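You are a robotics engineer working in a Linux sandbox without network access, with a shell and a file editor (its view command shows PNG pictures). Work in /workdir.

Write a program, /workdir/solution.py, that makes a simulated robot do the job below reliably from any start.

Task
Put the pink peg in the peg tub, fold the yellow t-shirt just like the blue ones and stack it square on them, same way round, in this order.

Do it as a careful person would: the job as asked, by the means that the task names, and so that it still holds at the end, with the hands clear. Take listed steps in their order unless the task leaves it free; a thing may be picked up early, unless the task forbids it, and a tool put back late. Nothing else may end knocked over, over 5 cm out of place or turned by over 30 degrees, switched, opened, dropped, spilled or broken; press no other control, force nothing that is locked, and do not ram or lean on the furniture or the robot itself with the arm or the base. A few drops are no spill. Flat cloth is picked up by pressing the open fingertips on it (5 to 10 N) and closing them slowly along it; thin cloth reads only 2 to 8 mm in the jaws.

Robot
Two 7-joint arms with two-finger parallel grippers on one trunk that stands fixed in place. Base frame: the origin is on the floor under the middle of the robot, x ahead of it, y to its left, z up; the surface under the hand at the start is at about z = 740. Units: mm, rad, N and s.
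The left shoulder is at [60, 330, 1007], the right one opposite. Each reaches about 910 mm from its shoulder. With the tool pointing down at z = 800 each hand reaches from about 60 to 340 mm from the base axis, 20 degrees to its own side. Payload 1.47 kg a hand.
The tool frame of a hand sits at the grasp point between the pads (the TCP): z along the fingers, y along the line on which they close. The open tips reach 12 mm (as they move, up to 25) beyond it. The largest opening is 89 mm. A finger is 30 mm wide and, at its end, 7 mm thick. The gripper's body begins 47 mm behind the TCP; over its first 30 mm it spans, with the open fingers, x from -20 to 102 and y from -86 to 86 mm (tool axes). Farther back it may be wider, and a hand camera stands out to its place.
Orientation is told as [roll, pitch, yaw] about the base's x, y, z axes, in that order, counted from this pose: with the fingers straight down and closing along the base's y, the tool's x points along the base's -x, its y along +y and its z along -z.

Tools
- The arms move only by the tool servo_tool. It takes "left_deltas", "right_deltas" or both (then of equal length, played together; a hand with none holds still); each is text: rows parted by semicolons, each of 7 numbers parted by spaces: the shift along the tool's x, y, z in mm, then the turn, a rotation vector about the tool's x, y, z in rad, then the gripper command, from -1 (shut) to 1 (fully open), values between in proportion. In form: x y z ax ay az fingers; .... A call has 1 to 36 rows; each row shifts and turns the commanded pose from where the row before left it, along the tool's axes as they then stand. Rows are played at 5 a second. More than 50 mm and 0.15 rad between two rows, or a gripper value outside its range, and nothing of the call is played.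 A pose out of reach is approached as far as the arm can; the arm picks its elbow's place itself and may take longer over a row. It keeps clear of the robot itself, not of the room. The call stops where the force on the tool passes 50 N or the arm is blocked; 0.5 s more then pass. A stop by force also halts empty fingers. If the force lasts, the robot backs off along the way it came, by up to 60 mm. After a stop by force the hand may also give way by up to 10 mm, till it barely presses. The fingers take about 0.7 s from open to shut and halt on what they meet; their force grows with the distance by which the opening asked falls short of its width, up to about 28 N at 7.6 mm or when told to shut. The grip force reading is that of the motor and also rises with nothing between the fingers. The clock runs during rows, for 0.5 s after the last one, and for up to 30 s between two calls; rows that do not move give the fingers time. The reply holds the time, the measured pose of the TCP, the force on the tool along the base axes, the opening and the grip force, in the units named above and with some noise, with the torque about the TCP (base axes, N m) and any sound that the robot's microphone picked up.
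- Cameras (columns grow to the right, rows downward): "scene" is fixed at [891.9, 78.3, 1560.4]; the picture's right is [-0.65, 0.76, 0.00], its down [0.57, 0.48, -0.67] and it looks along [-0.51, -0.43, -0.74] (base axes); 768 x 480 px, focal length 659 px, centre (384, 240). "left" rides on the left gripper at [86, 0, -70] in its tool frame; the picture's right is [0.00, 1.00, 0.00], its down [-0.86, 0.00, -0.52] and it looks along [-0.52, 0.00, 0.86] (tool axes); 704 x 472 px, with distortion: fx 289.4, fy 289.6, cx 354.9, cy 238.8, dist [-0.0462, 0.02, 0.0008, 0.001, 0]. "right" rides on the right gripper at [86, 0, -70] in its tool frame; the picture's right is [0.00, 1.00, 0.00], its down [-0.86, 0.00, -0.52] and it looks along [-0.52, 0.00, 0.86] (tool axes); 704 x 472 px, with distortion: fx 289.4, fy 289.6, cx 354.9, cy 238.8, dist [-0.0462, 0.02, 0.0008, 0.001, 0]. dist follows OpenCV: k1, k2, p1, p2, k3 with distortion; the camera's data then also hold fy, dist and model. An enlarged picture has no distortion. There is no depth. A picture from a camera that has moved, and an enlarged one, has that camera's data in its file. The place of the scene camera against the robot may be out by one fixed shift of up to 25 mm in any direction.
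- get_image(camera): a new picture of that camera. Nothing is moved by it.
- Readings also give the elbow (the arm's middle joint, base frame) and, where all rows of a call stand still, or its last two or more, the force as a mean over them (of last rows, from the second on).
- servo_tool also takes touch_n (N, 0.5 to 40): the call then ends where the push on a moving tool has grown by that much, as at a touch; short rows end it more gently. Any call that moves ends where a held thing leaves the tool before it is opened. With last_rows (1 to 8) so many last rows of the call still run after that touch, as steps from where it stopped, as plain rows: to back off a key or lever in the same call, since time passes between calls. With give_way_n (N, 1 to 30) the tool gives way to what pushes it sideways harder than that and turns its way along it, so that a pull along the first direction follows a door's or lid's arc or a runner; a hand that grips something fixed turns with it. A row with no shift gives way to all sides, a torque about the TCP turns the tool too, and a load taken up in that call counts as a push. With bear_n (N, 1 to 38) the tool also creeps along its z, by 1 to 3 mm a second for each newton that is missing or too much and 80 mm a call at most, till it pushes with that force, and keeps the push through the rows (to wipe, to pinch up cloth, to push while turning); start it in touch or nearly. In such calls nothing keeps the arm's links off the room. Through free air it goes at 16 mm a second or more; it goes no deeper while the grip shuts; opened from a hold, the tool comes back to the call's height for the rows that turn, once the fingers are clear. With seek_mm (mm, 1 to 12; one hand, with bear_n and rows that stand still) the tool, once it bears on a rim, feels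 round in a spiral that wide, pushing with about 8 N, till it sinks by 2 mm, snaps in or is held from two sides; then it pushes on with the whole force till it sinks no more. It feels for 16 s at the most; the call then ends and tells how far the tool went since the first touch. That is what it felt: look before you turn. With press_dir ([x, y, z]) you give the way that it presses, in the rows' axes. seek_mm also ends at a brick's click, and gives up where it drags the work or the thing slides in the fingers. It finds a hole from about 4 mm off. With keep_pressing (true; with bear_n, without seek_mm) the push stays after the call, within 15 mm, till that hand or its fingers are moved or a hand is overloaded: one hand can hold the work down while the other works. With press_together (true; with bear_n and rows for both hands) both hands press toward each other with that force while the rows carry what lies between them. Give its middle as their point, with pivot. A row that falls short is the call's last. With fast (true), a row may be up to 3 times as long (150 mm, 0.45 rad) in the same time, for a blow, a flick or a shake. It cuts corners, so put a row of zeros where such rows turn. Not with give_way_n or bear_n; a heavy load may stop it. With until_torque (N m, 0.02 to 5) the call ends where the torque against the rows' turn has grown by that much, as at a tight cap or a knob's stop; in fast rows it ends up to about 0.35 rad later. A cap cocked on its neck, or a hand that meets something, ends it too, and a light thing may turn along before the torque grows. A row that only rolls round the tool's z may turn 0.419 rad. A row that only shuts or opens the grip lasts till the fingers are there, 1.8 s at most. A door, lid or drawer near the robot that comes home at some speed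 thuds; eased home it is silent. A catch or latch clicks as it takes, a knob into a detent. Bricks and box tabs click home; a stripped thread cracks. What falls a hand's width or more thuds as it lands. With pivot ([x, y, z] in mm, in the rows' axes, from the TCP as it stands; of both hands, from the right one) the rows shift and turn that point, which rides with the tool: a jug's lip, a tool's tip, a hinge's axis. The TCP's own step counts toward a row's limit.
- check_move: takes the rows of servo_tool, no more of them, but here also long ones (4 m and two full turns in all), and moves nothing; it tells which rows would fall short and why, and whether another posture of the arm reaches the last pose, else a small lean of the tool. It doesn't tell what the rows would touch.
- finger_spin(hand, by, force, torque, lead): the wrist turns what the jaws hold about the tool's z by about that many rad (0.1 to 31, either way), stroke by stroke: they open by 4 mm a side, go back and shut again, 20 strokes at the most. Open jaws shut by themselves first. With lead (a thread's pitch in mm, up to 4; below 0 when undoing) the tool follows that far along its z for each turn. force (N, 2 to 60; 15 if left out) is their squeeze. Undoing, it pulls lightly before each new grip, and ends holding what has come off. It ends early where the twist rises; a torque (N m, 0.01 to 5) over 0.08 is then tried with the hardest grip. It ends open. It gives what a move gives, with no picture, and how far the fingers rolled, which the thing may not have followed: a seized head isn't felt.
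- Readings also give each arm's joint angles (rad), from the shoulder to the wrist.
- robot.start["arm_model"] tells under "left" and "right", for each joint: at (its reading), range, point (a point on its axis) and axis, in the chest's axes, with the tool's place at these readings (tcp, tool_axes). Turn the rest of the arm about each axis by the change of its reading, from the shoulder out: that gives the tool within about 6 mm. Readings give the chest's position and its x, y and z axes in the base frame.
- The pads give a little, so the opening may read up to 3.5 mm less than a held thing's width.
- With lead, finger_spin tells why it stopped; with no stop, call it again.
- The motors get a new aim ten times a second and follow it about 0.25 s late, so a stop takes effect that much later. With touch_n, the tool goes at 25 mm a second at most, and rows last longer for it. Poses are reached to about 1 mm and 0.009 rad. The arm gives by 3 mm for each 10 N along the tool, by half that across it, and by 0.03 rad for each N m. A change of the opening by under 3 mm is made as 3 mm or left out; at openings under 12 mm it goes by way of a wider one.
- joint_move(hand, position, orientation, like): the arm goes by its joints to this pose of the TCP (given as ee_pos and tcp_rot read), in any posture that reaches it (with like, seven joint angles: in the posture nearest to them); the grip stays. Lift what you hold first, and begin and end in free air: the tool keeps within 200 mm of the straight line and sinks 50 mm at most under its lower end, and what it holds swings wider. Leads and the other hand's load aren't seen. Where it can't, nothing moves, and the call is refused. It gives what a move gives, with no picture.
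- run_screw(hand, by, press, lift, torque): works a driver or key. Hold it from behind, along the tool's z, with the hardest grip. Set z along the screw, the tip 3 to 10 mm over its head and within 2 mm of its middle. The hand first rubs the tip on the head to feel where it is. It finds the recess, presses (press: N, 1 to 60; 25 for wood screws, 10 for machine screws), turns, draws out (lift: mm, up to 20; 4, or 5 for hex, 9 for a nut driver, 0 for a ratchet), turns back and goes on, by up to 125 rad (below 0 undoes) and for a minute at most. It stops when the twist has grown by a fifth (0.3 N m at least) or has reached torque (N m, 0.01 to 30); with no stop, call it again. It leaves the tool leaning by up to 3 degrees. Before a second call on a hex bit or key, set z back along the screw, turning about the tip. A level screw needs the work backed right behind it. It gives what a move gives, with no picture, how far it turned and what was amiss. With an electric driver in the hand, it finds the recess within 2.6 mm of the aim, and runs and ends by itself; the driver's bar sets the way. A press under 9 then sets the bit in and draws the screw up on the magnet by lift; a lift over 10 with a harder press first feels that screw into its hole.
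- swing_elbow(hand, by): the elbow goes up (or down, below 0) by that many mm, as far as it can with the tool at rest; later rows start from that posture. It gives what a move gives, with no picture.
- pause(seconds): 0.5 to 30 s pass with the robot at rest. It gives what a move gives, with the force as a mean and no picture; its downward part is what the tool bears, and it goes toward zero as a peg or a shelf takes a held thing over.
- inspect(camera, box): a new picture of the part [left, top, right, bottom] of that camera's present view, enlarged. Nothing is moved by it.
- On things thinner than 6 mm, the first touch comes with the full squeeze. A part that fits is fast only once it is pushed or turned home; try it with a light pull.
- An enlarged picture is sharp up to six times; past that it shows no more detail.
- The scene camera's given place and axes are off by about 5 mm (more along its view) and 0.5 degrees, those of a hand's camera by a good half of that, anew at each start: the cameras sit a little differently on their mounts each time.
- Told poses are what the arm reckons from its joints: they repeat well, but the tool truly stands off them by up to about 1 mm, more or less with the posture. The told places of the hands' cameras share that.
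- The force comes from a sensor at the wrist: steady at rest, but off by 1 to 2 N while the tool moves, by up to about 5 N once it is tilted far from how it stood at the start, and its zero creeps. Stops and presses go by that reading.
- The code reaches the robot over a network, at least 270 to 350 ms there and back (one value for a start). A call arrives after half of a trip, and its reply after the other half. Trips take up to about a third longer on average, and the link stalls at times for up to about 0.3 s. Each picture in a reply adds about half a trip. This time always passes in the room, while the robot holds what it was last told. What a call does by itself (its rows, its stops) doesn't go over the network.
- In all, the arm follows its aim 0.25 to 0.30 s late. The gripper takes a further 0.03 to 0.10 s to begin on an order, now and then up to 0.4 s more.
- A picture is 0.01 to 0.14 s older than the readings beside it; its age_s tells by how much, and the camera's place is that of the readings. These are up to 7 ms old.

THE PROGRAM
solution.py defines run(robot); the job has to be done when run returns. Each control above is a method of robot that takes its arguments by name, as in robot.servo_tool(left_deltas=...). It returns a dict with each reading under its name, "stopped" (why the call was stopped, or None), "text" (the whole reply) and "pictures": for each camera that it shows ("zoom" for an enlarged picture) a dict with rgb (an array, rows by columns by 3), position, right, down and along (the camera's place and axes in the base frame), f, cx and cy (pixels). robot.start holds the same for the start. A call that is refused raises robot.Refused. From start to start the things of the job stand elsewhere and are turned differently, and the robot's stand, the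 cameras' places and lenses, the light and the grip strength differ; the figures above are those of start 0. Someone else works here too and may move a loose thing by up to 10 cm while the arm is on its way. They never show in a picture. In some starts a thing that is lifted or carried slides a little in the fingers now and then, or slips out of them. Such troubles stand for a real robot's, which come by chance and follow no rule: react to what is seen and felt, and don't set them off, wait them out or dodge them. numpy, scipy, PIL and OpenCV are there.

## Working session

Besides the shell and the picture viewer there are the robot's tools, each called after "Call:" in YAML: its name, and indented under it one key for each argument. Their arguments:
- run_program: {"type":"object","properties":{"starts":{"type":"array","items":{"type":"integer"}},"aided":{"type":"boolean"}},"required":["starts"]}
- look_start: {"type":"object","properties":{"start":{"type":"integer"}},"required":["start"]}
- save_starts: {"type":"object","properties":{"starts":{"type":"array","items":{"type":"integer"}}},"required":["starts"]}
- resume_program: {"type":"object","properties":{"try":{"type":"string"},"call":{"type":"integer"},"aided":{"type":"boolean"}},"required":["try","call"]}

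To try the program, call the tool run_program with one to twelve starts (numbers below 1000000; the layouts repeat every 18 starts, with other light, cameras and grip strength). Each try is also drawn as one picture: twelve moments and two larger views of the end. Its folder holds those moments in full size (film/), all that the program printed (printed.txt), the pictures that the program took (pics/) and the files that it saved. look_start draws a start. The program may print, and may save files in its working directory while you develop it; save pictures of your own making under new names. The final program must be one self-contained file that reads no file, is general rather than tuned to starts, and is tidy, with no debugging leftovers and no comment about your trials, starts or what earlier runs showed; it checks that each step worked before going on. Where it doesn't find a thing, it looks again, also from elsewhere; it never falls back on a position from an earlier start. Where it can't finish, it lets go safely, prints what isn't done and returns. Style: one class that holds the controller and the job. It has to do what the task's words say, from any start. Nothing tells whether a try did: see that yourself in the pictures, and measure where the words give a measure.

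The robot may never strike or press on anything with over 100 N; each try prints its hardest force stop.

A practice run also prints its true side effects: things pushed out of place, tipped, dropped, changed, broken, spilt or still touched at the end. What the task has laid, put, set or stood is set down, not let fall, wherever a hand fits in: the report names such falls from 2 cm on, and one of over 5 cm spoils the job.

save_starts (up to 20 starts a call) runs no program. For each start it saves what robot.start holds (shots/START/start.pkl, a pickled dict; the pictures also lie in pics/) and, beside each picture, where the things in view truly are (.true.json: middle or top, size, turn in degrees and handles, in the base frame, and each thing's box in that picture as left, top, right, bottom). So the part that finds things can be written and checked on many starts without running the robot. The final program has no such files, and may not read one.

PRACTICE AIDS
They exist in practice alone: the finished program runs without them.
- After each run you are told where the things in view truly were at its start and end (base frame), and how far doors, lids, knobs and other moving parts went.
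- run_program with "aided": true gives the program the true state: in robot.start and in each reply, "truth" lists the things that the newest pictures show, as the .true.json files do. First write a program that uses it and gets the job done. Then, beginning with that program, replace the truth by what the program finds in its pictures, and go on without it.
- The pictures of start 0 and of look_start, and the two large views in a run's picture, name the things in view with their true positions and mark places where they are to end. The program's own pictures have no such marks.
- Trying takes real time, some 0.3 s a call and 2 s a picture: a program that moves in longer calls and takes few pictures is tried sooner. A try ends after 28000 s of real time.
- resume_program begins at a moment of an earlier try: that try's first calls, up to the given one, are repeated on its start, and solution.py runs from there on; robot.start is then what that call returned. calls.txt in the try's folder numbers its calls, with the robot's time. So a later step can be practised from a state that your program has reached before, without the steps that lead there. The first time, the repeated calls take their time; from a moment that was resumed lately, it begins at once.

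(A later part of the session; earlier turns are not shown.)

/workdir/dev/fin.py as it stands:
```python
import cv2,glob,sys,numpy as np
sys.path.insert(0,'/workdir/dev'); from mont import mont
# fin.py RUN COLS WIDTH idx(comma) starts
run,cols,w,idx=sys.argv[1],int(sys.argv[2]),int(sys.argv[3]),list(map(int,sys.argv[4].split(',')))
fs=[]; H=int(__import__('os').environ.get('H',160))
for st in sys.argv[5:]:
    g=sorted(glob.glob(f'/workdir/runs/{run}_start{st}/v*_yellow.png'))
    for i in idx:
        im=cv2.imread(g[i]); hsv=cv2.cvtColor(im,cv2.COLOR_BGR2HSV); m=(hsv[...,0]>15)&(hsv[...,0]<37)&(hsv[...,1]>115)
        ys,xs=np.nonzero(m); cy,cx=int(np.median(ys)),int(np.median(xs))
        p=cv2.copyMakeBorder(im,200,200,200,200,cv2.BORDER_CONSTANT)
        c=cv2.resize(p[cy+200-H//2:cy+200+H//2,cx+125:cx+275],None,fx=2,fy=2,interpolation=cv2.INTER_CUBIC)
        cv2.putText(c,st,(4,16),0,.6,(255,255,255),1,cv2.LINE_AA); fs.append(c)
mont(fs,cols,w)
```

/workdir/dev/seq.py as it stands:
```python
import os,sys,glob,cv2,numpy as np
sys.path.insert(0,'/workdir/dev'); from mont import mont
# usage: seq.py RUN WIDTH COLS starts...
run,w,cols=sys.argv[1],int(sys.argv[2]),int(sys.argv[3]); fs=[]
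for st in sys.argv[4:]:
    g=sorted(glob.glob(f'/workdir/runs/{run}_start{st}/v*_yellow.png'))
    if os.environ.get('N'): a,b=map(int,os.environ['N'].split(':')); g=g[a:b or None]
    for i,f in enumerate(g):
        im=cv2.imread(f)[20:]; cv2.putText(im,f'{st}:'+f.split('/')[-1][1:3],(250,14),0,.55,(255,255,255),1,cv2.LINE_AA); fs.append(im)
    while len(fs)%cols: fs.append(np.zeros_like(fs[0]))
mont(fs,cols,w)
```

View /tmp/m1.png

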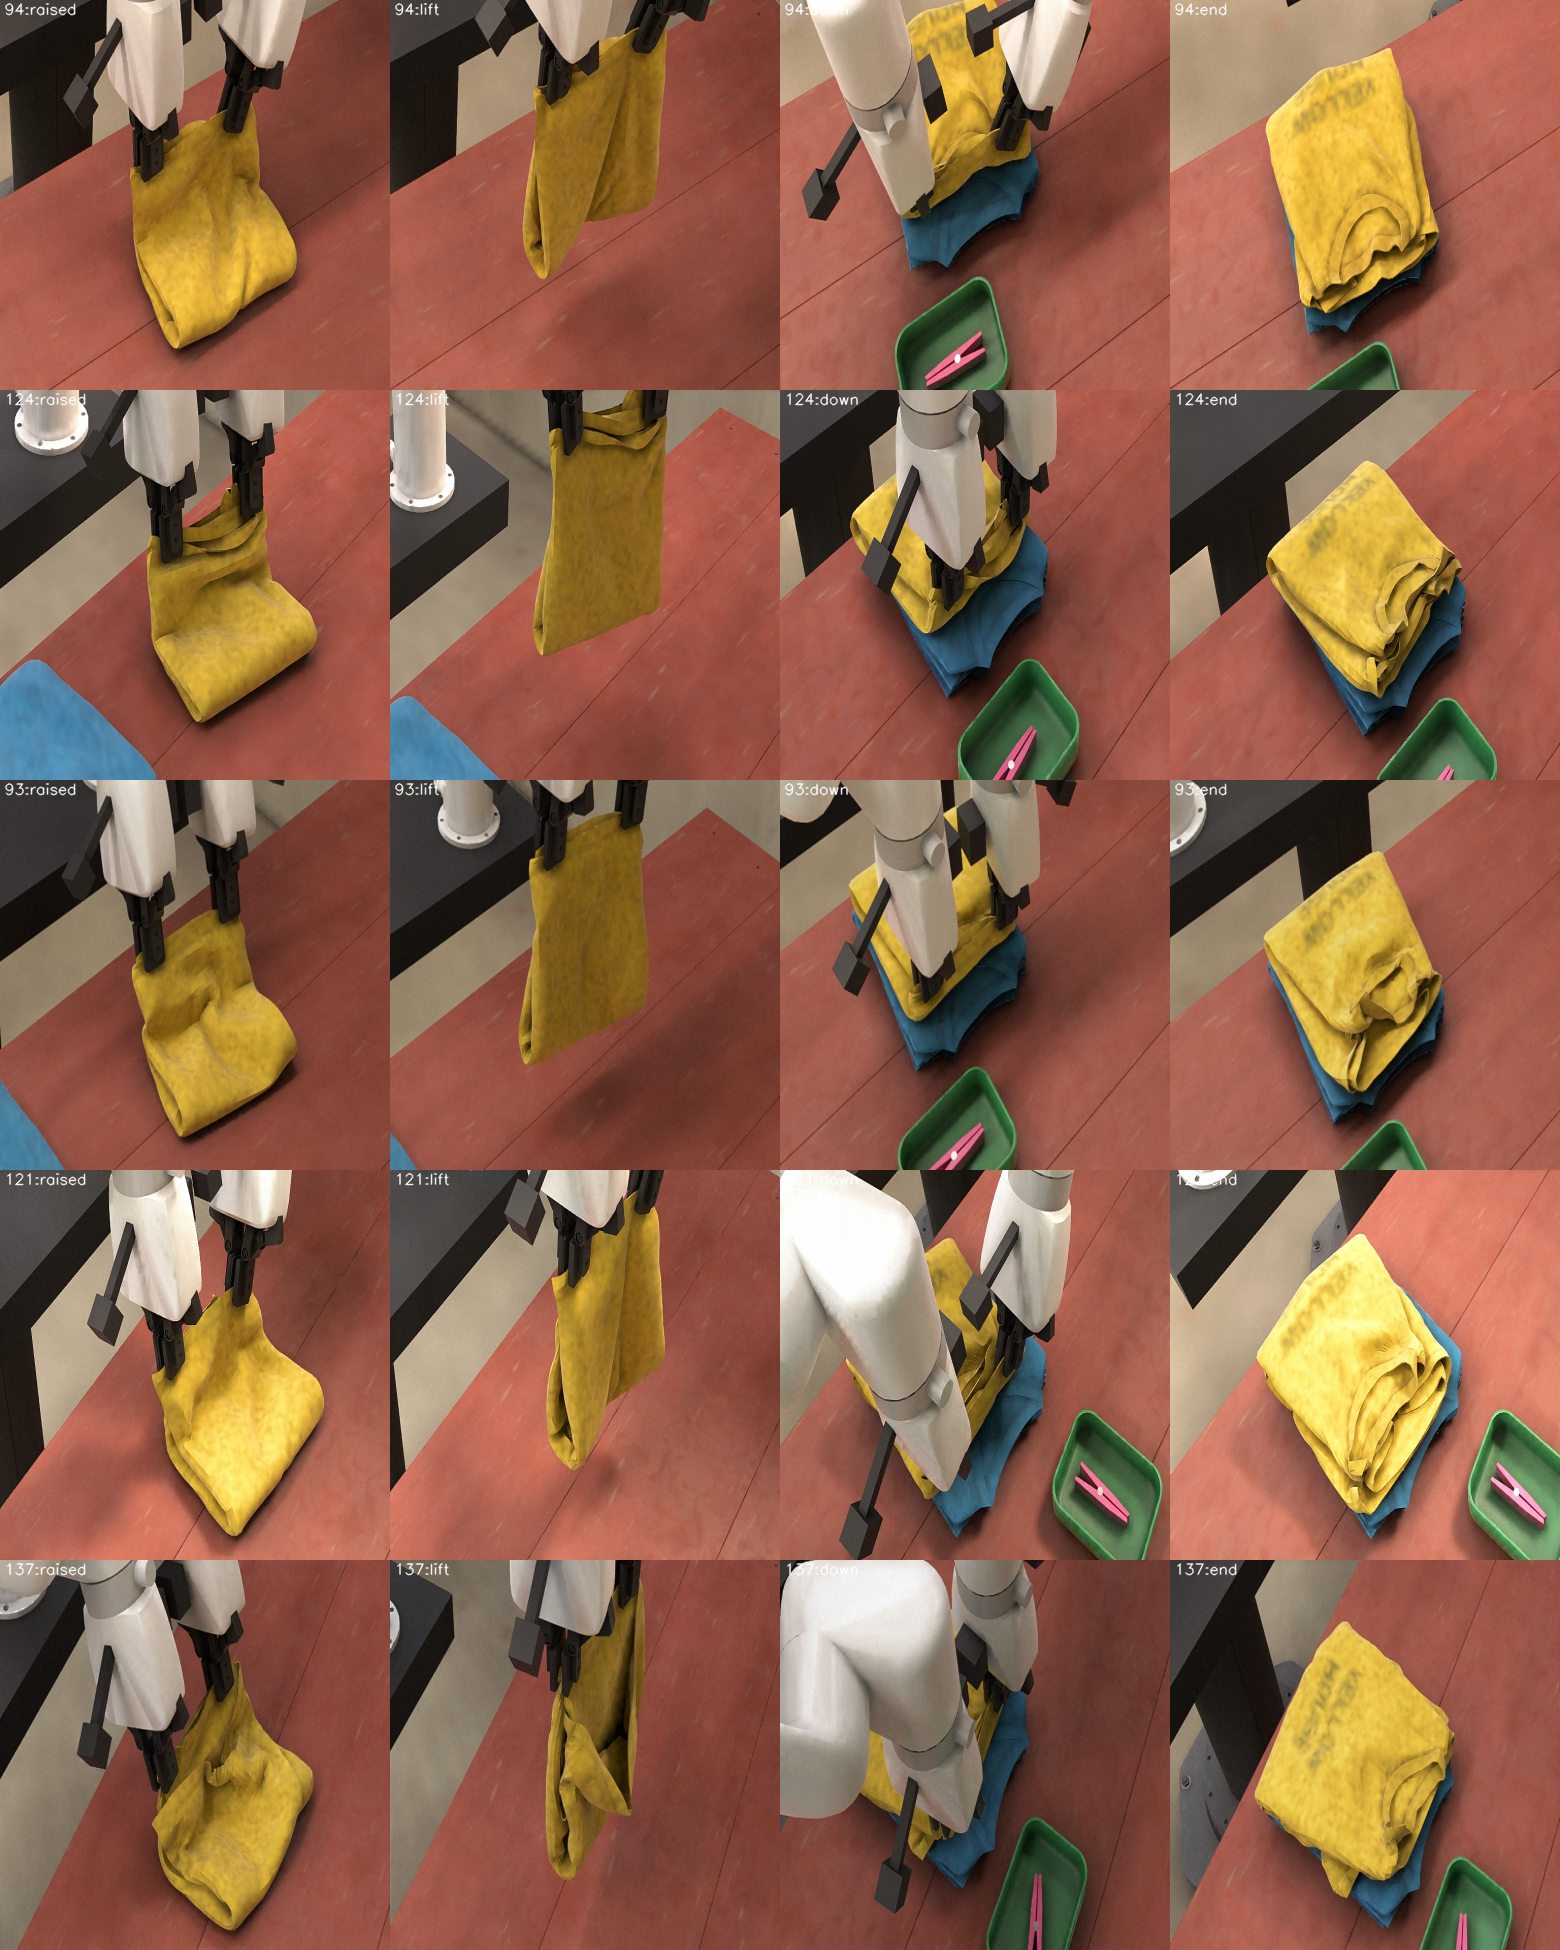

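View /tmp/m2.png

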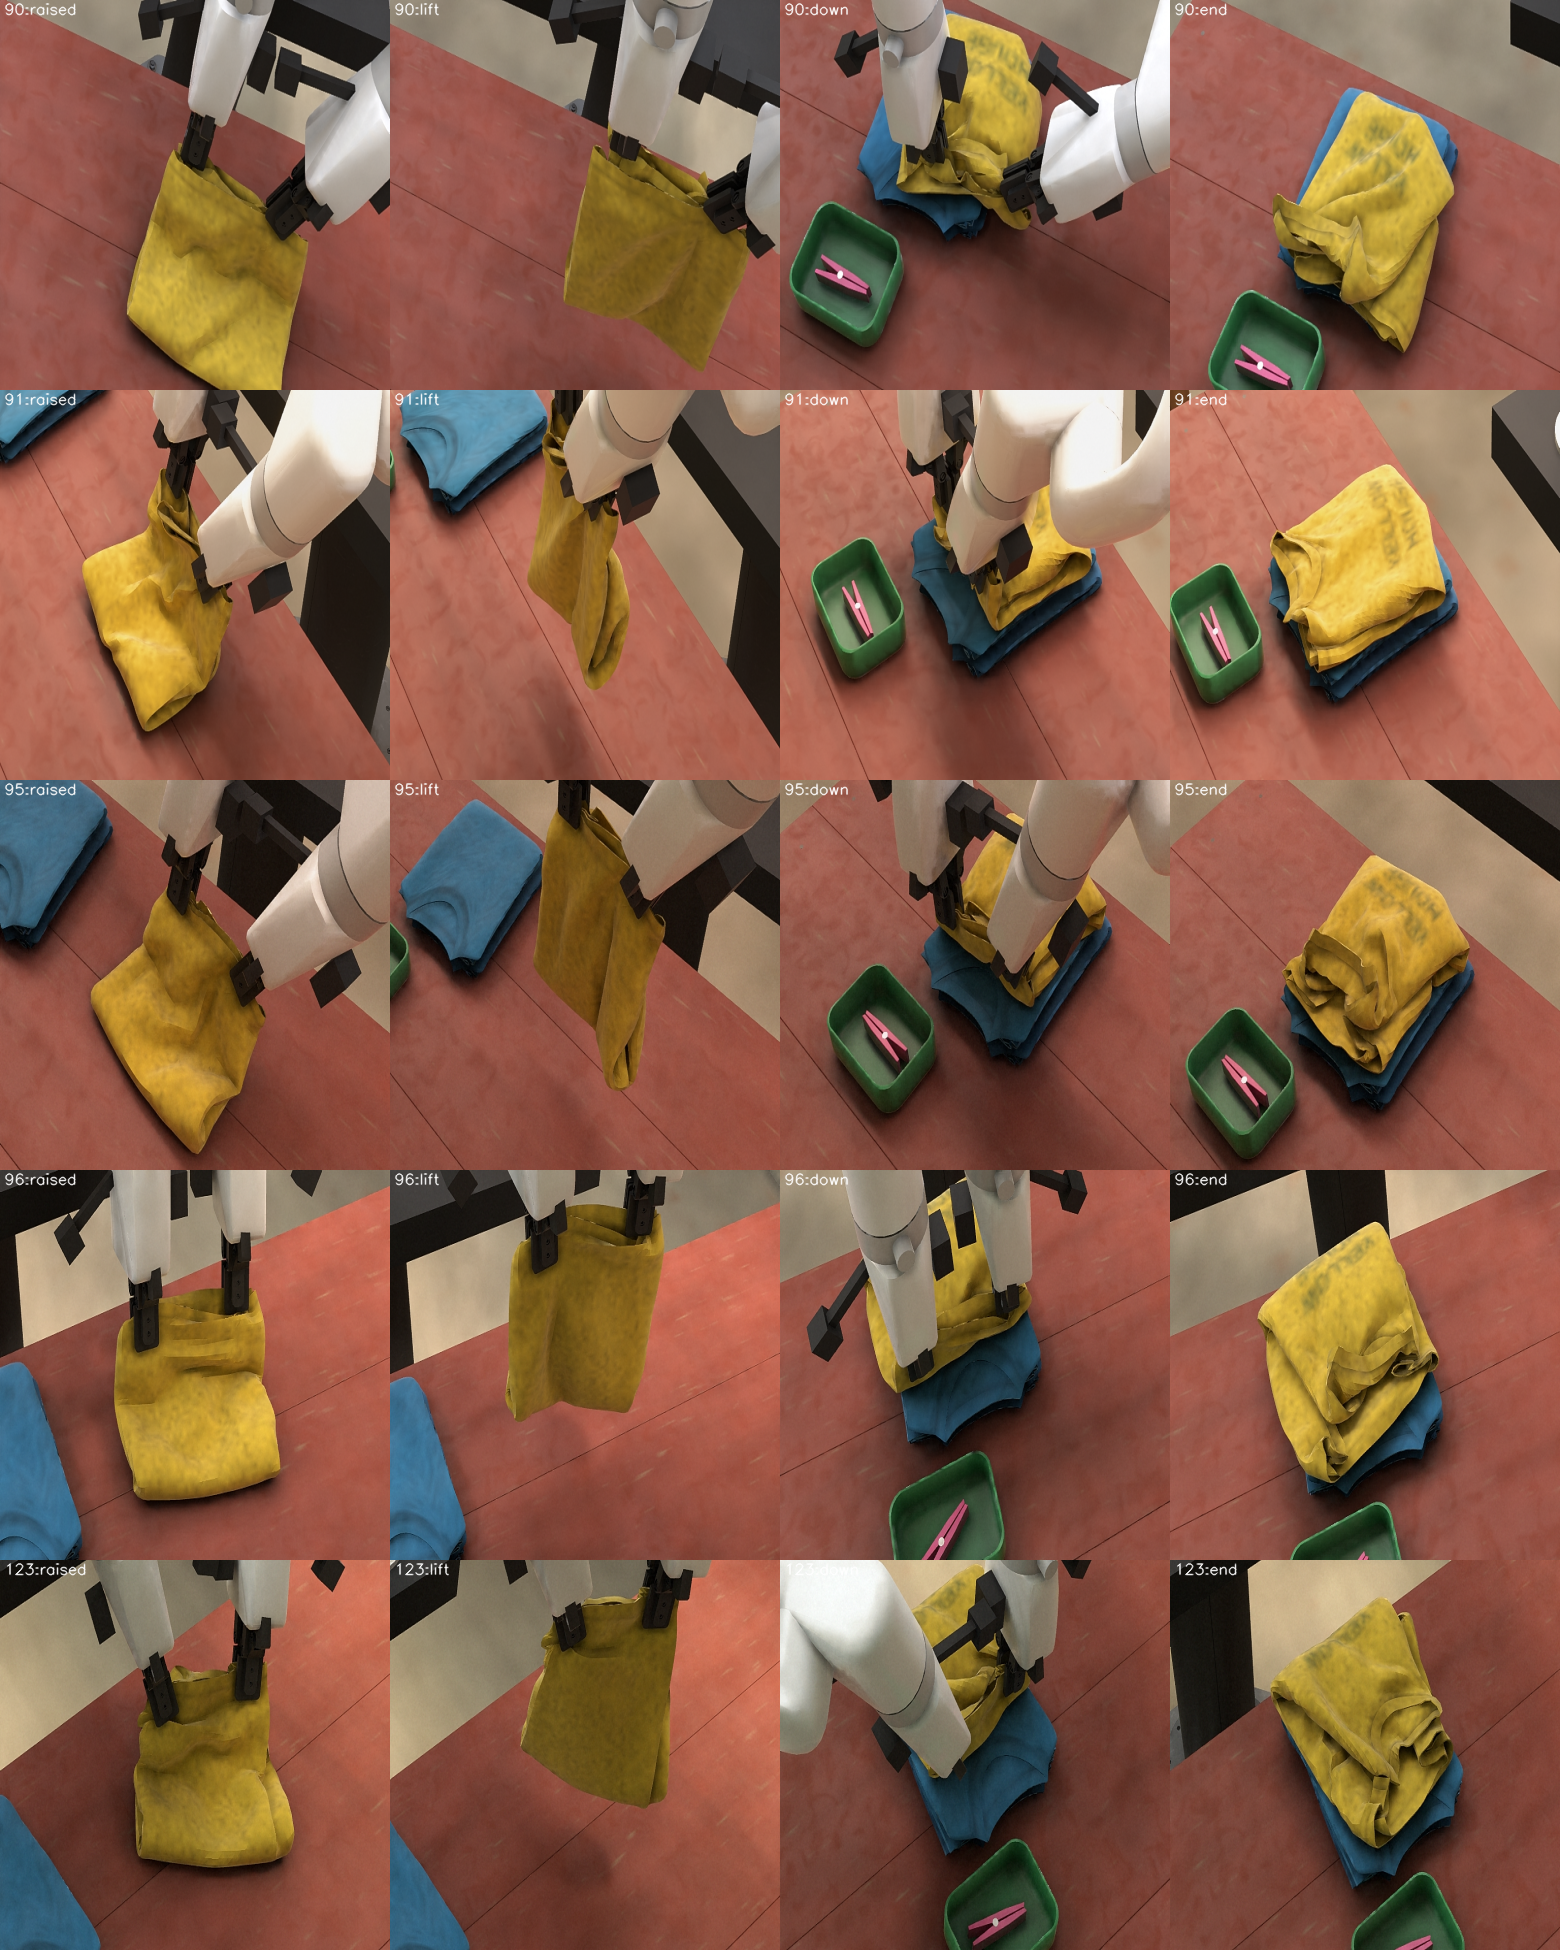

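```bash
cd /workdir; H=260 python3 dev/fin.py 026 8 200 -3,-2 90 91 93 94 95 96 137 121 123 124 98; for s in 90 91 94 95 121 124; do echo == $s; grep -B7 -A3 "  HEM" runs/026_start$s/log.txt | cut -c1-220; done
```

```text
== 90
  FOUND v15_yellow.png [592.   3.] area 75588 edge 336.0
  STRIP [-89 -89 -87 -93 -97 -99 -97 -91 -84 -76] [79 87 93 95 99 99 95 89 83 77]
  PINCH {'left': [796.61, 34.78, 748.23, 2.39, 0.4, -0.38], 'right': [801.38, -64.08, 748.23, 3.99, 0.36, 0.41]}
#132 joint 1775/323 [511 461 990] f[ 0.6 -0.5 -0.7] w88.8 j[ 0.1 -0.  -0.3 -0.3] [ 511 -461  990] f[-0.5  0.2  0. ] w29.7 j[-0.3 -0.  -0.  -0.3] 
#133 servo 1780/328 [796  36 779] f[ 0.7 -0.4 -0.5] w36.0 j[ 0.3  1.   0.1 -0.7] [801 -65 780] f[-0.6  1.   1.3] w35.7 j[ 0.1  1.   0.2 -0.8] 
#134 servo 1793/330 [798  35 752] f[ 1.2 -0.4  0.7] w36.0 j[ 0.3  1.1  0.1 -0.7] [802 -64 753] f[-0.6  0.4  3.2] w35.7 j[ 0.1  1.1  0.3 -0.8] ['stopped in row 8 (right hand): touch']
#135 servo 1818/333 [801  30 752] f[-1.6 -1.4  6.9] w3.3 j[ 0.3  1.1  0.1 -0.7] [803 -61 752] f[-1.2  1.2  7.3] w1.5 j[ 0.1  1.1  0.3 -0.8] 
  HEM 352.4481697184931 61.69229607937578 [438.  18.]
#136 servo 1878/339 [443  81 758] f[ 0.9 -0.7  0.5] w3.3 j[-0.1  0.3  0.5 -2.1] [432 -45 758] f[-1.1  0.7  2.8] w1.5 j[-0.3  0.3  0.8 -1.9] 
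#137 servo 1904/342 [416 152 908] f[ 0.7 -0.5 -0.8] w43.2 j[-0.2 -0.2  0.3 -2. ] [ 390 -109  908] f[-1.7 -0.2  1.4] w44.1 j[-0.4 -0.5  0.7 -1.8] 
FOLDED 137
== 91
  FOUND v16_yellow.png [585.  33.] area 71268 edge 334.0
  STRIP [-85 -85 -84 -87 -87 -86 -85 -89 -88 -81] [77 82 87 89 86 89 89 88 85 79]
  PINCH {'left': [788.25, 66.35, 748.23, 2.42, 0.41, -0.36], 'right': [795.52, -30.22, 748.23, 4.02, 0.35, 0.42]}
#144 joint 1997/368 [511 461 991] f[-0.3  0.   0. ] w88.8 j[ 0.1 -0.  -0.4 -0.3] [ 510 -462  991] f[0.2 0.  0.8] w30.0 j[-0.3 -0.  -0.  -0.3] 
#145 servo 2001/372 [788  65 780] f[-0.2  0.2 -0.4] w35.7 j[ 0.3  0.9  0.1 -0.8] [794 -28 779] f[ 0.6 -0.2  0.5] w35.9 j[ 0.2  1.   0.3 -0.8] 
#146 servo 2014/374 [789  66 752] f[-0.4 -0.1  1.2] w35.7 j[ 0.3  1.   0.1 -0.8] [797 -30 752] f[ 1.1 -0.2  1.7] w35.9 j[ 0.2  1.1  0.3 -0.8] ['stopped in row 8 (left hand): touch']
#147 servo 2102/381 [792  60 752] f[-1.3 -1.7  7.8] w4.4 j[ 0.3  1.   0.1 -0.8] [800 -25 751] f[-0.5  0.2  8.1] w2.3 j[ 0.2  1.1  0.3 -0.8] 
  HEM 350.7017049164639 61.217611763490964 [426.  44.]
#148 servo 2156/386 [430 106 757] f[-0.2 -1.3  3.5] w4.0 j[-0.   0.2  0.4 -2.2] [421 -17 758] f[0.4 1.5 1.2] w2.1 j[-0.2  0.4  0.9 -1.8] 
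#149 servo 2179/390 [399 177 907] f[-0.3 -0.2  0.2] w44.1 j[-0.2 -0.3  0.2 -2. ] [382 -83 909] f[ 0.3 -0.1  0.7] w44.1 j[-0.4 -0.5  0.8 -1.8] 
FOLDED 149
== 94
  FOUND v15_yellow.png [579. -10.] area 71408 edge 330.0
  STRIP [-82 -83 -86 -90 -87 -88 -92 -91 -88 -84] [76 81 84 88 89 94 93 91 84 75]
  PINCH {'left': [782.44, 29.53, 748.23, 2.4, 0.41, -0.37], 'right': [787.57, -52.22, 748.23, 4.0, 0.36, 0.42]}
#140 joint 1913/356 [510 462 990] f[-0.5 -0.2  0.1] w88.3 j[-0.1 -0.  -0.2 -0.3] [ 510 -462  990] f[0.2 0.2 0.2] w29.5 j[-0.2 -0.  -0.  -0.3] ['stops so far: 1, the hardest at 50 N']
#141 servo 1919/360 [780  30 776] f[-0.9  0.2  0.1] w36.4 j[ 0.3  1.   0.2 -0.6] [786 -53 776] f[0.2 0.1 0.1] w35.5 j[ 0.2  1.   0.2 -0.8] ['stops so far: 1, the hardest at 50 N']
#142 servo 1934/362 [783  29 752] f[-0.1  0.   2.5] w36.4 j[ 0.3  1.   0.2 -0.6] [788 -52 752] f[0.  0.3 1.7] w35.5 j[ 0.1  1.   0.3 -0.8] ['stops so far: 1, the hardest at 50 N', 'stopped in row 7 (left hand): touch']
#143 servo 1987/369 [785  26 752] f[-1.6 -0.6  7.6] w6.0 j[ 0.3  1.   0.2 -0.6] [791 -47 752] f[-1.5  0.9  7.7] w3.1 j[ 0.1  1.1  0.3 -0.8] ['stops so far: 1, the hardest at 50 N']
  HEM 340.9103442830923 58.03953332146712 [430.  -7.]
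#144 servo 2040/374 [430  49 761] f[ 0.  -6.5  2.1] w3.6 j[-0.2  0.3  0.7 -2. ] [428 -63 759] f[1.4 6.  3.8] w2.9 j[-0.3  0.3  0.8 -2. ] ['stops so far: 1, the hardest at 50 N']
#145 servo 2111/378 [398 121 910] f[-0.5  0.1  0.2] w43.6 j[-0.3 -0.4  0.6 -1.9] [ 393 -132  908] f[ 0.3  0.1 -0.1] w43.9 j[-0.4 -0.4  0.6 -1.9] ['stops so far: 1, the hardest at 50 N']
FOLDED 145
== 95
  FOUND v15_yellow.png [649. 103.] area 71828 edge 384.0
  STRIP [-81 -84 -88 -95 -97 -95 -91 -84 -79 -73] [76 83 87 93 96 97 93 85 78 68]
  PINCH {'left': [858.06, 101.86, 748.23, 2.5, 0.44, -0.33], 'right': [844.18, 15.07, 749.44, 3.8, 0.55, 0.43]}
#139 joint 1755/337 [510 463 990] f[ 0.1 -0.3  0.6] w88.8 j[ 0.1 -0.  -0.4 -0.3] [ 511 -461  990] f[-0.1 -0.6  0.5] w29.7 j[-0.1 -0.  -0.2 -0.3] 
#140 servo 1760/342 [859 102 779] f[ 0.  -0.5  0.3] w35.6 j[ 0.2  1.2  0.  -0.7] [845  14 779] f[ 1.8 -0.1 -0.7] w35.6 j[ 0.3  1.2  0.1 -0.6] 
#141 servo 1773/344 [859 102 753] f[0.2 0.1 2. ] w35.6 j[ 0.2  1.2  0.  -0.7] [844  15 754] f[ 1.8 -0.2  0.6] w35.6 j[ 0.3  1.3  0.1 -0.6] ['stopped in row 8 (left hand): touch']
#142 servo 1843/351 [864  98 752] f[-2.  -1.1  7.9] w3.3 j[ 0.2  1.3  0.  -0.7] [854  22 753] f[-0.6 -0.7  8.3] w3.3 j[ 0.3  1.4  0.1 -0.6] 
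  HEM 337.41759649797734 57.569921889220794 [502. 138.]
#143 servo 1893/356 [514 194 759] f[ 0.4 -3.3  4. ] w3.3 j[-0.3  0.4  0.4 -2.2] [488  85 757] f[1.5 2.3 1.9] w3.3 j[ 0.2  0.6  0.6 -1.2] 
#144 servo 1933/360 [496 269 906] f[ 0.1 -0.1  0.1] w43.9 j[-0.4  0.1  0.3 -2.2] [438  27 906] f[ 0.2 -0.2 -1.6] w43.2 j[-0.2 -0.   0.8 -1.3] 
FOLDED 144
== 121
  FOUND v14_yellow.png [582.  25.] area 69480 edge 330.0
  STRIP [-74 -79 -84 -90 -93 -92 -89 -83 -78 -71] [77 80 83 89 90 89 90 85 80 74]
  PINCH {'left': [788.27, 55.29, 748.23, 2.34, 0.38, -0.4], 'right': [787.98, -38.38, 748.23, 3.94, 0.38, 0.39]}
#126 joint 1848/306 [510 463 990] f[ 0.3  0.7 -0.1] w88.8 j[-0.2 -0.  -0.1 -0.3] [ 511 -461  990] f[-0.2  0.3 -0.2] w30.0 j[-0.3 -0.  -0.  -0.3] 
#127 servo 1853/311 [788  54 779] f[ 0.   0.7 -0.3] w35.7 j[ 0.1  1.   0.3 -0.7] [788 -40 779] f[-0.2  0.5 -0.4] w35.9 j[ 0.2  1.   0.2 -0.7] 
#128 servo 1867/313 [790  55 752] f[0.1 0.6 0.9] w35.7 j[ 0.1  1.   0.3 -0.7] [788 -38 753] f[0.1 0.1 1.2] w35.9 j[ 0.2  1.   0.2 -0.7] ['stopped in row 8 (right hand): touch']
#129 servo 1887/316 [791  50 751] f[-1.7 -0.4  6.7] w3.1 j[ 0.1  1.   0.3 -0.7] [791 -33 752] f[-2.2  1.   6.3] w2.7 j[ 0.2  1.1  0.2 -0.7] 
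  HEM 344.731338803673 56 [432.  38.]
#130 servo 1939/320 [436  93 759] f[ 0.7 -1.8  2.4] w3.1 j[-0.4  0.3  0.8 -2. ] [427 -19 759] f[1. 3. 3.] w2.7 j[-0.3  0.4  0.9 -1.8] 
#131 servo 1971/324 [406 164 909] f[-0.3  0.2 -0.5] w44.3 j[-0.5 -0.3  0.6 -2. ] [387 -84 908] f[-0.1  0.5 -0.2] w44.1 j[-0.4 -0.5  0.8 -1.8] 
FOLDED 131
== 124
  FOUND v15_yellow.png [581. 244.] area 70412 edge 324.0
  STRIP [-77 -82 -88 -91 -87 -85 -86 -86 -85 -84] [80 82 85 88 88 88 90 89 82 74]
  PINCH {'left': [792.85, 229.15, 748.23, 2.0, 0.23, -0.5], 'right': [763.28, 145.38, 749.05, 3.6, 0.58, 0.29]}
#145 joint 2200/368 [510 462 990] f[ 0.1 -0.1 -0.6] w88.8 j[-0.  -0.  -0.3 -0.3] [ 510 -460  989] f[ 0.3 -0.1  0.2] w35.9 j[-0.2 -0.  -0.  -0.3] 
#146 servo 2214/373 [793 230 778] f[-2.   1.1 -0.1] w35.9 j[-0.1  1.   0.1 -1.5] [763 144 779] f[0.4 0.  0. ] w35.9 j[0.6 1.2 0.1 0.4] 
#147 servo 2233/376 [794 228 753] f[-1.8  1.7  1.8] w35.9 j[-0.1  1.   0.1 -1.5] [764 145 755] f[-0.1 -0.1  1. ] w36.5 j[0.6 1.3 0.1 0.4] ['stopped in row 7 (left hand): touch']
#148 servo 2258/379 [794 224 752] f[-4.1  0.6  6.6] w4.1 j[-0.1  1.   0.1 -1.5] [769 149 754] f[-1.3 -0.2  7.2] w6.8 j[0.6 1.3 0.1 0.4] 
  HEM 342.74362523406376 57.33871176210951 [434. 280.]
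#149 servo 2298/384 [447 334 759] f[-2.2 -2.8  2.7] w3.5 j[-0.4  0.3  0.1 -2.5] [420 224 760] f[1.7 3.  3.8] w6.5 j[ 0.5  0.7  0.5 -0.2] 
#150 servo 2332/388 [429 410 907] f[-1.4  1.  -0.6] w43.5 j[-0.5  0.   0.  -2.4] [370 167 907] f[ 0.2 -0.1  0.1] w44.3 j[-0.1  0.3  1.1 -0.4] 
FOLDED 150
```

View /tmp/m.png

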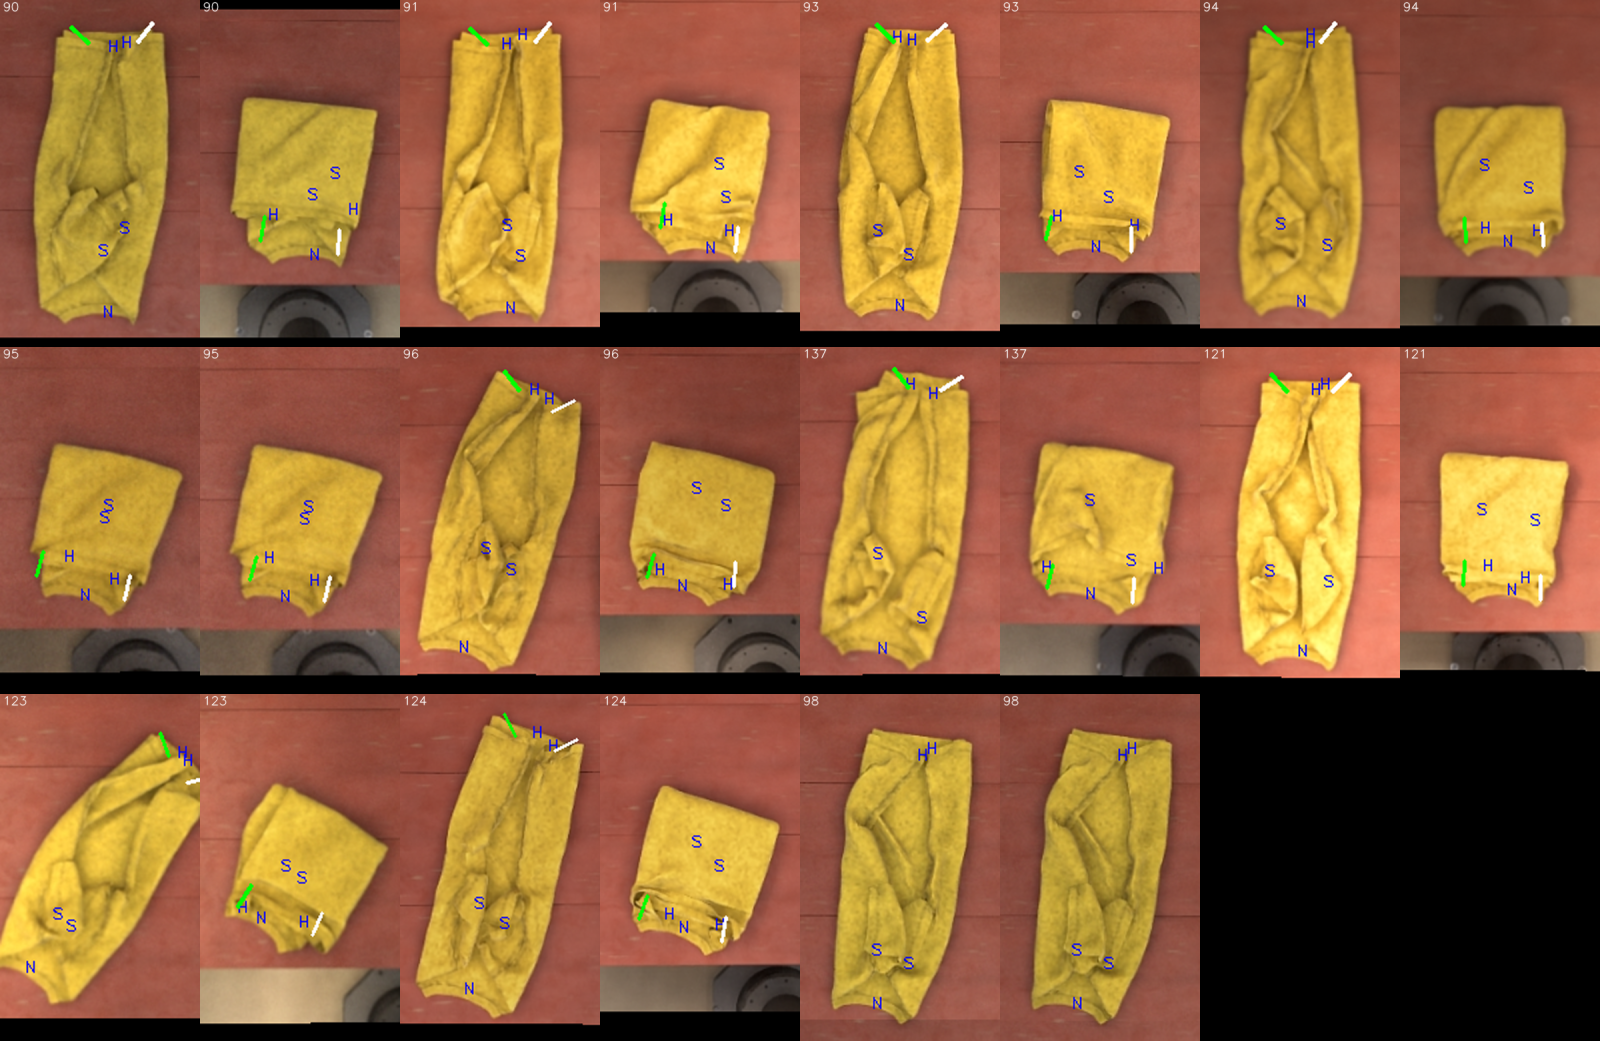

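```bash
cd /workdir; python3 dev/seq.py 026 260 6 136 98; for s in 94 123; do echo == $s; grep -B5 -A2 -m1 "stops so far" runs/026_start$s/log.txt | cut -c1-330; done; echo; grep -B6 -A2 "near the other" runs/026_start95/log.txt | cut -c1-300 | head -20; echo; grep -B8 -A3 "left the tool" runs/026_start136/log.txt | cut -c1-250 | head -16; echo; grep -A8 "STRIP" runs/026_start98/log.txt | tail -9 | cut -c1-250
```

```text
== 94
#91 servo 1229/224 [510 462 990] f[-0.1  0.   0.5] w88.8 j[ 0.1 -0.  -0.4 -0.3] [731 -31 911] f[-0.1  0.1  0.3] w29.5 j[0.4 0.9 0.1 0.5] 
  PINCH {'right': [423.74, -189.1, 743.0, 3.12, 0.0, -0.0]}
#92 joint 1232/227 [510 462 990] f[0.1 0.  0.1] w88.8 j[ 0.1 -0.  -0.4 -0.3] [ 510 -461  989] f[-0.1  0.4  0.2] w29.5 j[-0.2 -0.  -0.1 -0.3] 
#93 servo 1235/231 [510 462 990] f[0.  0.2 0. ] w88.8 j[ 0.1 -0.  -0.4 -0.3] [ 424 -190  775] f[0.  0.1 0.1] w35.5 j[-0.   0.1  0.4  0.4] 
#94 servo 1251/234 [510 462 990] f[-0.2 -0.1  0. ] w88.8 j[ 0.1 -0.  -0.4 -0.3] [ 424 -189  741] f[-0.2  0.3  0.8] w35.5 j[0.  0.2 0.3 0.5] ['stopped in row 8 (right hand): touch']
#95 servo 1258/236 [510 462 990] f[-0.2  0.1  0.3] w88.8 j[ 0.1 -0.  -0.4 -0.3] [ 424 -189  741] f[-0.1  0.1  0. ] w0.0 j[0.  0.2 0.3 0.5] ['stops so far: 1, the hardest at 50 N', 'stopped in row 3 (right hand): the force on the tool passed its limit at 50 N (the readings are from after the stop); the commanded pose is now the m
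  TROUBLE the cloth is not in the hand
#96 servo 1266/238 [510 462 990] f[-0.2  0.   0.3] w88.8 j[ 0.1 -0.  -0.4 -0.3] [ 423 -189  911] f[-0.3  0.2 -0.2] w36.0 j[ 0.  -0.2  0.3  0.3] ['stops so far: 1, the hardest at 50 N']
== 123
#137 servo 2023/339 [782 240 915] f[ 0.  -0.1  1. ] w30.4 j[ 0.   0.8  0.2 -0.2] [ 510 -462  989] f[-0.6  0.  -0.5] w36.0 j[-0.2 -0.  -0.  -0.3] 
  PINCH {'left': [436.37, 170.45, 743.0, 2.8, 0.0, -0.0]}
#138 joint 2027/342 [511 461 990] f[ 0.3 -0.1  0.8] w30.4 j[-0.3 -0.   0.  -0.3] [ 510 -462  989] f[-0.4 -0.2 -0.5] w36.0 j[-0.2 -0.  -0.  -0.3] 
#139 servo 2032/346 [437 171 775] f[ 0.3 -0.3  0.7] w36.3 j[0.  0.1 0.4 0.1] [ 510 -462  989] f[-0.2  0.2 -0.8] w36.0 j[-0.2 -0.  -0.  -0.3] 
#140 servo 2047/349 [437 171 741] f[0.1 0.2 1.6] w36.0 j[0.  0.2 0.3 0.2] [ 510 -462  989] f[ 0.   0.2 -0.8] w36.0 j[-0.2 -0.  -0.  -0.3] ['stopped in row 8 (left hand): touch']
#141 servo 2057/351 [437 170 741] f[0.  0.7 2. ] w0.0 j[0.1 0.2 0.3 0.2] [ 510 -462  989] f[ 0.2  0.  -0.6] w36.0 j[-0.2 -0.  -0.  -0.3] ['stops so far: 1, the hardest at 50 N', 'stopped in row 3 (left hand): the force on the tool passed its limit at 50 N (the readings are from after the stop); the commanded pose is now the meas
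  TROUBLE the cloth is not in the hand
#142 servo 2069/353 [437 170 910] f[-0.1 -0.3  0.5] w36.0 j[ 0.  -0.2  0.4  0. ] [ 510 -462  989] f[ 0.   0.1 -0.5] w36.0 j[-0.2 -0.  -0.  -0.3] ['stops so far: 1, the hardest at 50 N']

#151 servo 1953/376 [ 494  125 1204] f[0.  0.3 0.5] w88.8 j[ 0.5 -0.1 -0.   0.5] [ 511 -461  990] f[ 0.1 -0.4  0.3] w88.8 j[-0.2 -0.  -0.  -0.3] 
  truth [[488.0, 180.0, 750.0], [454.0, 111.0, 756.0], [545.0, 126.0, 751.0], [563.0, 119.0, 762.0]] [429.0, 155.0, 742.0] 0.28 788.0
  FOUND v17_yellow.png [545. 123.] area 40264 edge 386.0
  PACKAGE [648.  94.] 2.85 229.14046103815915 193.7563903735475
  PINCH {'left': [483.0, 213.81, 754.35, 4.42, 0.37, 0.36], 'right': [446.48, 82.77, 752.0, 1.38, 0.24, -0.07]}
#153 joint 1957/379 [510 461 991] f[0.1 0.2 0.5] w88.8 j[-0.2 -0.  -0.1 -0.3] [ 511 -461  990] f[ 0.  -0.5  0.1] w88.8 j[-0.2 -0.  -0.  -0.3] 
#154 servo 1962/382 [448 222 922] f[0.3 0.8 0.5] w59.7 j[-0.2 -0.4  0.7  1.6] [429 -10 931] f[-0.7 -0.1  1.6] w60.1 j[0.  0.  0.8 2.3] ['left hand out of reach, approached as far as the arm can: row 13 (row 13: the arm would meet the other arm; short by 13.0 mm and 0.052 rad)', 'right hand out of re
  TROUBLE a move fell short (stopped in row 13 (left hand): the arm was blocked (arm near the other arm); the commanded pose is now the measured one)
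#155 joint 1966/386 [449 221 922] f[0.  0.1 0.4] w59.7 j[-0.2 -0.4  0.7  1.6] [ 510 -462  991] f[ 0.  -0.5  0.1] w60.1 j[-0.5 -0.   0.2 -0.3] ['stops so far: 1']
#156 joint 1970/389 [ 490  123 1205] f[-0.5  0.3  0.5] w59.7 j[ 0.5 -0.1  0.   0.5] [ 511 -461  991] f[-0.1 -0.5  0.2] w60.1 j[-0.5 -0.   0.2 -0.3] ['stops so far: 1']

#9 joint 25/18 [510 462 990] f[-0.3  0.2  0.1] w88.7 j[-0.1 -0.  -0.2 -0.3] [ 666 -323 1205] f[-0.3 -0.1 -0.1] w88.7 j[0.  0.3 0.  0. ] 
  FOUND v04_pink.png [ 761. -320.] area 1088 edge 334.0
#11 joint 32/22 [510 462 990] f[ 0.  -0.1  0.2] w88.7 j[-0.1 -0.  -0.2 -0.3] [ 760 -321  933] f[0.2 0.  0.2] w88.7 j[ 0.   0.8  0.  -1.4] 
#12 servo 33/23 [510 462 990] f[0.  0.  0.2] w88.7 j[-0.1 -0.  -0.2 -0.3] [ 762 -321  853] f[ 0.1 -0.2  0.1] w60.0 j[-0.   0.9  0.  -1.4] 
#14 servo 41/26 [510 462 990] f[0.  0.1 0. ] w88.7 j[-0.1 -0.  -0.2 -0.3] [ 761 -321  774] f[ 0.1 -0.2  0. ] w42.8 j[ 0.   1.1  0.  -1.4] 
#15 servo 44/29 [510 462 990] f[-0.1  0.1  0. ] w88.7 j[-0.1 -0.  -0.2 -0.3] [ 761 -321  741] f[-0.2 -0.3  0.4] w42.8 j[-0.   1.1  0.  -1.4] 
#16 servo 47/30 [510 462 990] f[-0.1  0.   0. ] w88.7 j[-0.1 -0.  -0.2 -0.3] [ 761 -321  742] f[ 0.4 -0.5  2. ] w15.6 j[-0.   1.1  0.  -1.4] 
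#17 servo 52/33 [510 462 990] f[0.1 0.2 0. ] w88.7 j[-0.1 -0.  -0.2 -0.3] [ 760 -322  906] f[ 0.2 -0.6 -0.1] w15.6 j[-0.   0.8  0.  -1.4] 
#18 servo 56/35 [510 462 990] f[ 0.1 -0.2 -0.1] w88.7 j[-0.1 -0.  -0.2 -0.3] [ 735 -368  907] f[ 0.2 -0.3  0.3] w0.0 j[-0.   0.7 -0.1 -0.7] ['stopped in row 7 (right hand): the held thing left the tool; the commanded pose is now the measured one']
  TROUBLE a move fell short (stopped in row 7 (right hand): the held thing left the tool; the commanded pose is now the measured one)
#19 servo 60/38 [510 462 990] f[ 0.1 -0.2 -0.1] w88.7 j[-0.1 -0.  -0.2 -0.3] [ 726 -368 1078] f[ 0.2 -0.3  0.2] w36.0 j[-0.   0.5 -0.1 -0.7] 
#20 joint 62/41 [510 462 990] f[ 0.  -0.2  0. ] w88.7 j[-0.1 -0.  -0.2 -0.3] [ 613 -499 1205] f[ 0.2 -0.4 -0.2] w36.0 j[-0.4  0.2  0.1 -0.3] 
#21 servo 65/42 [510 462 990] f[-0.1 -0.4  0. ] w88.7 j[-0.1 -0.  -0.2 -0.3] [ 613 -499 1205] f[ 0.  -0.5 -0.1] w88.7 j[-0.4  0.2  0.1 -0.3] 
--
  FOUND v10_yellow.png [492. 150.] area 56924 edge 336.0
  PINCH {'left': [454.9, 352.52, 743.0, 3.28, 0.0, 0.0], 'right': [508.58, -33.08, 743.0, 3.28, 0.0, 0.0]}

  STRIP [-83 -87 -97 -91 -90 -86 -84 -80 -78 -76] [84 88 90 92 90 92 90 84 72 60]
  TROUBLE a pose is out of the left arm's reach
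#136 joint 1920/344 [ 602   54 1206] f[ 0.  -0.4 -0.7] w88.4 j[ 0.7  0.3 -0.2  0.5] [ 510 -461  990] f[-0.2  0.5  0.1] w30.0 j[-0.3 -0.  -0.  -0.3] 
#138 joint 1924/346 [ 534   53 1205] f[-0.2 -0.6 -0.3] w88.4 j[ 0.7  0.1 -0.1  0.6] [ 510 -461  990] f[-0.1  0.4  0.3] w30.0 j[-0.3 -0.  -0.  -0.3] 
  truth [[868.0, 29.0, 754.0], [878.0, 15.0, 753.0], [555.0, 50.0, 757.0], [575.0, 98.0, 762.0]] [495.0, 98.0, 742.0] 0.47 777.0
  FOUND v16_yellow.png [704.  54.] area 70376 edge 436.0
  TROUBLE a pose is out of the left arm's reach
#140 joint 1927/348 [ 603   54 1205] f[ 0.1 -0.2 -0.1] w88.4 j[ 0.7  0.3 -0.1  0.5] [ 510 -461  990] f[0.  0.5 0.2] w30.0 j[-0.3 -0.  -0.  -0.3] 
#142 joint 1930/350 [ 536   51 1205] f[ 0.4 -0.8  0. ] w88.4 j[ 0.7  0.1 -0.1  0.6] [ 510 -461  990] f[-0.3  0.4  0.1] w30.0 j[-0.3 -0.  -0.  -0.3] 
```

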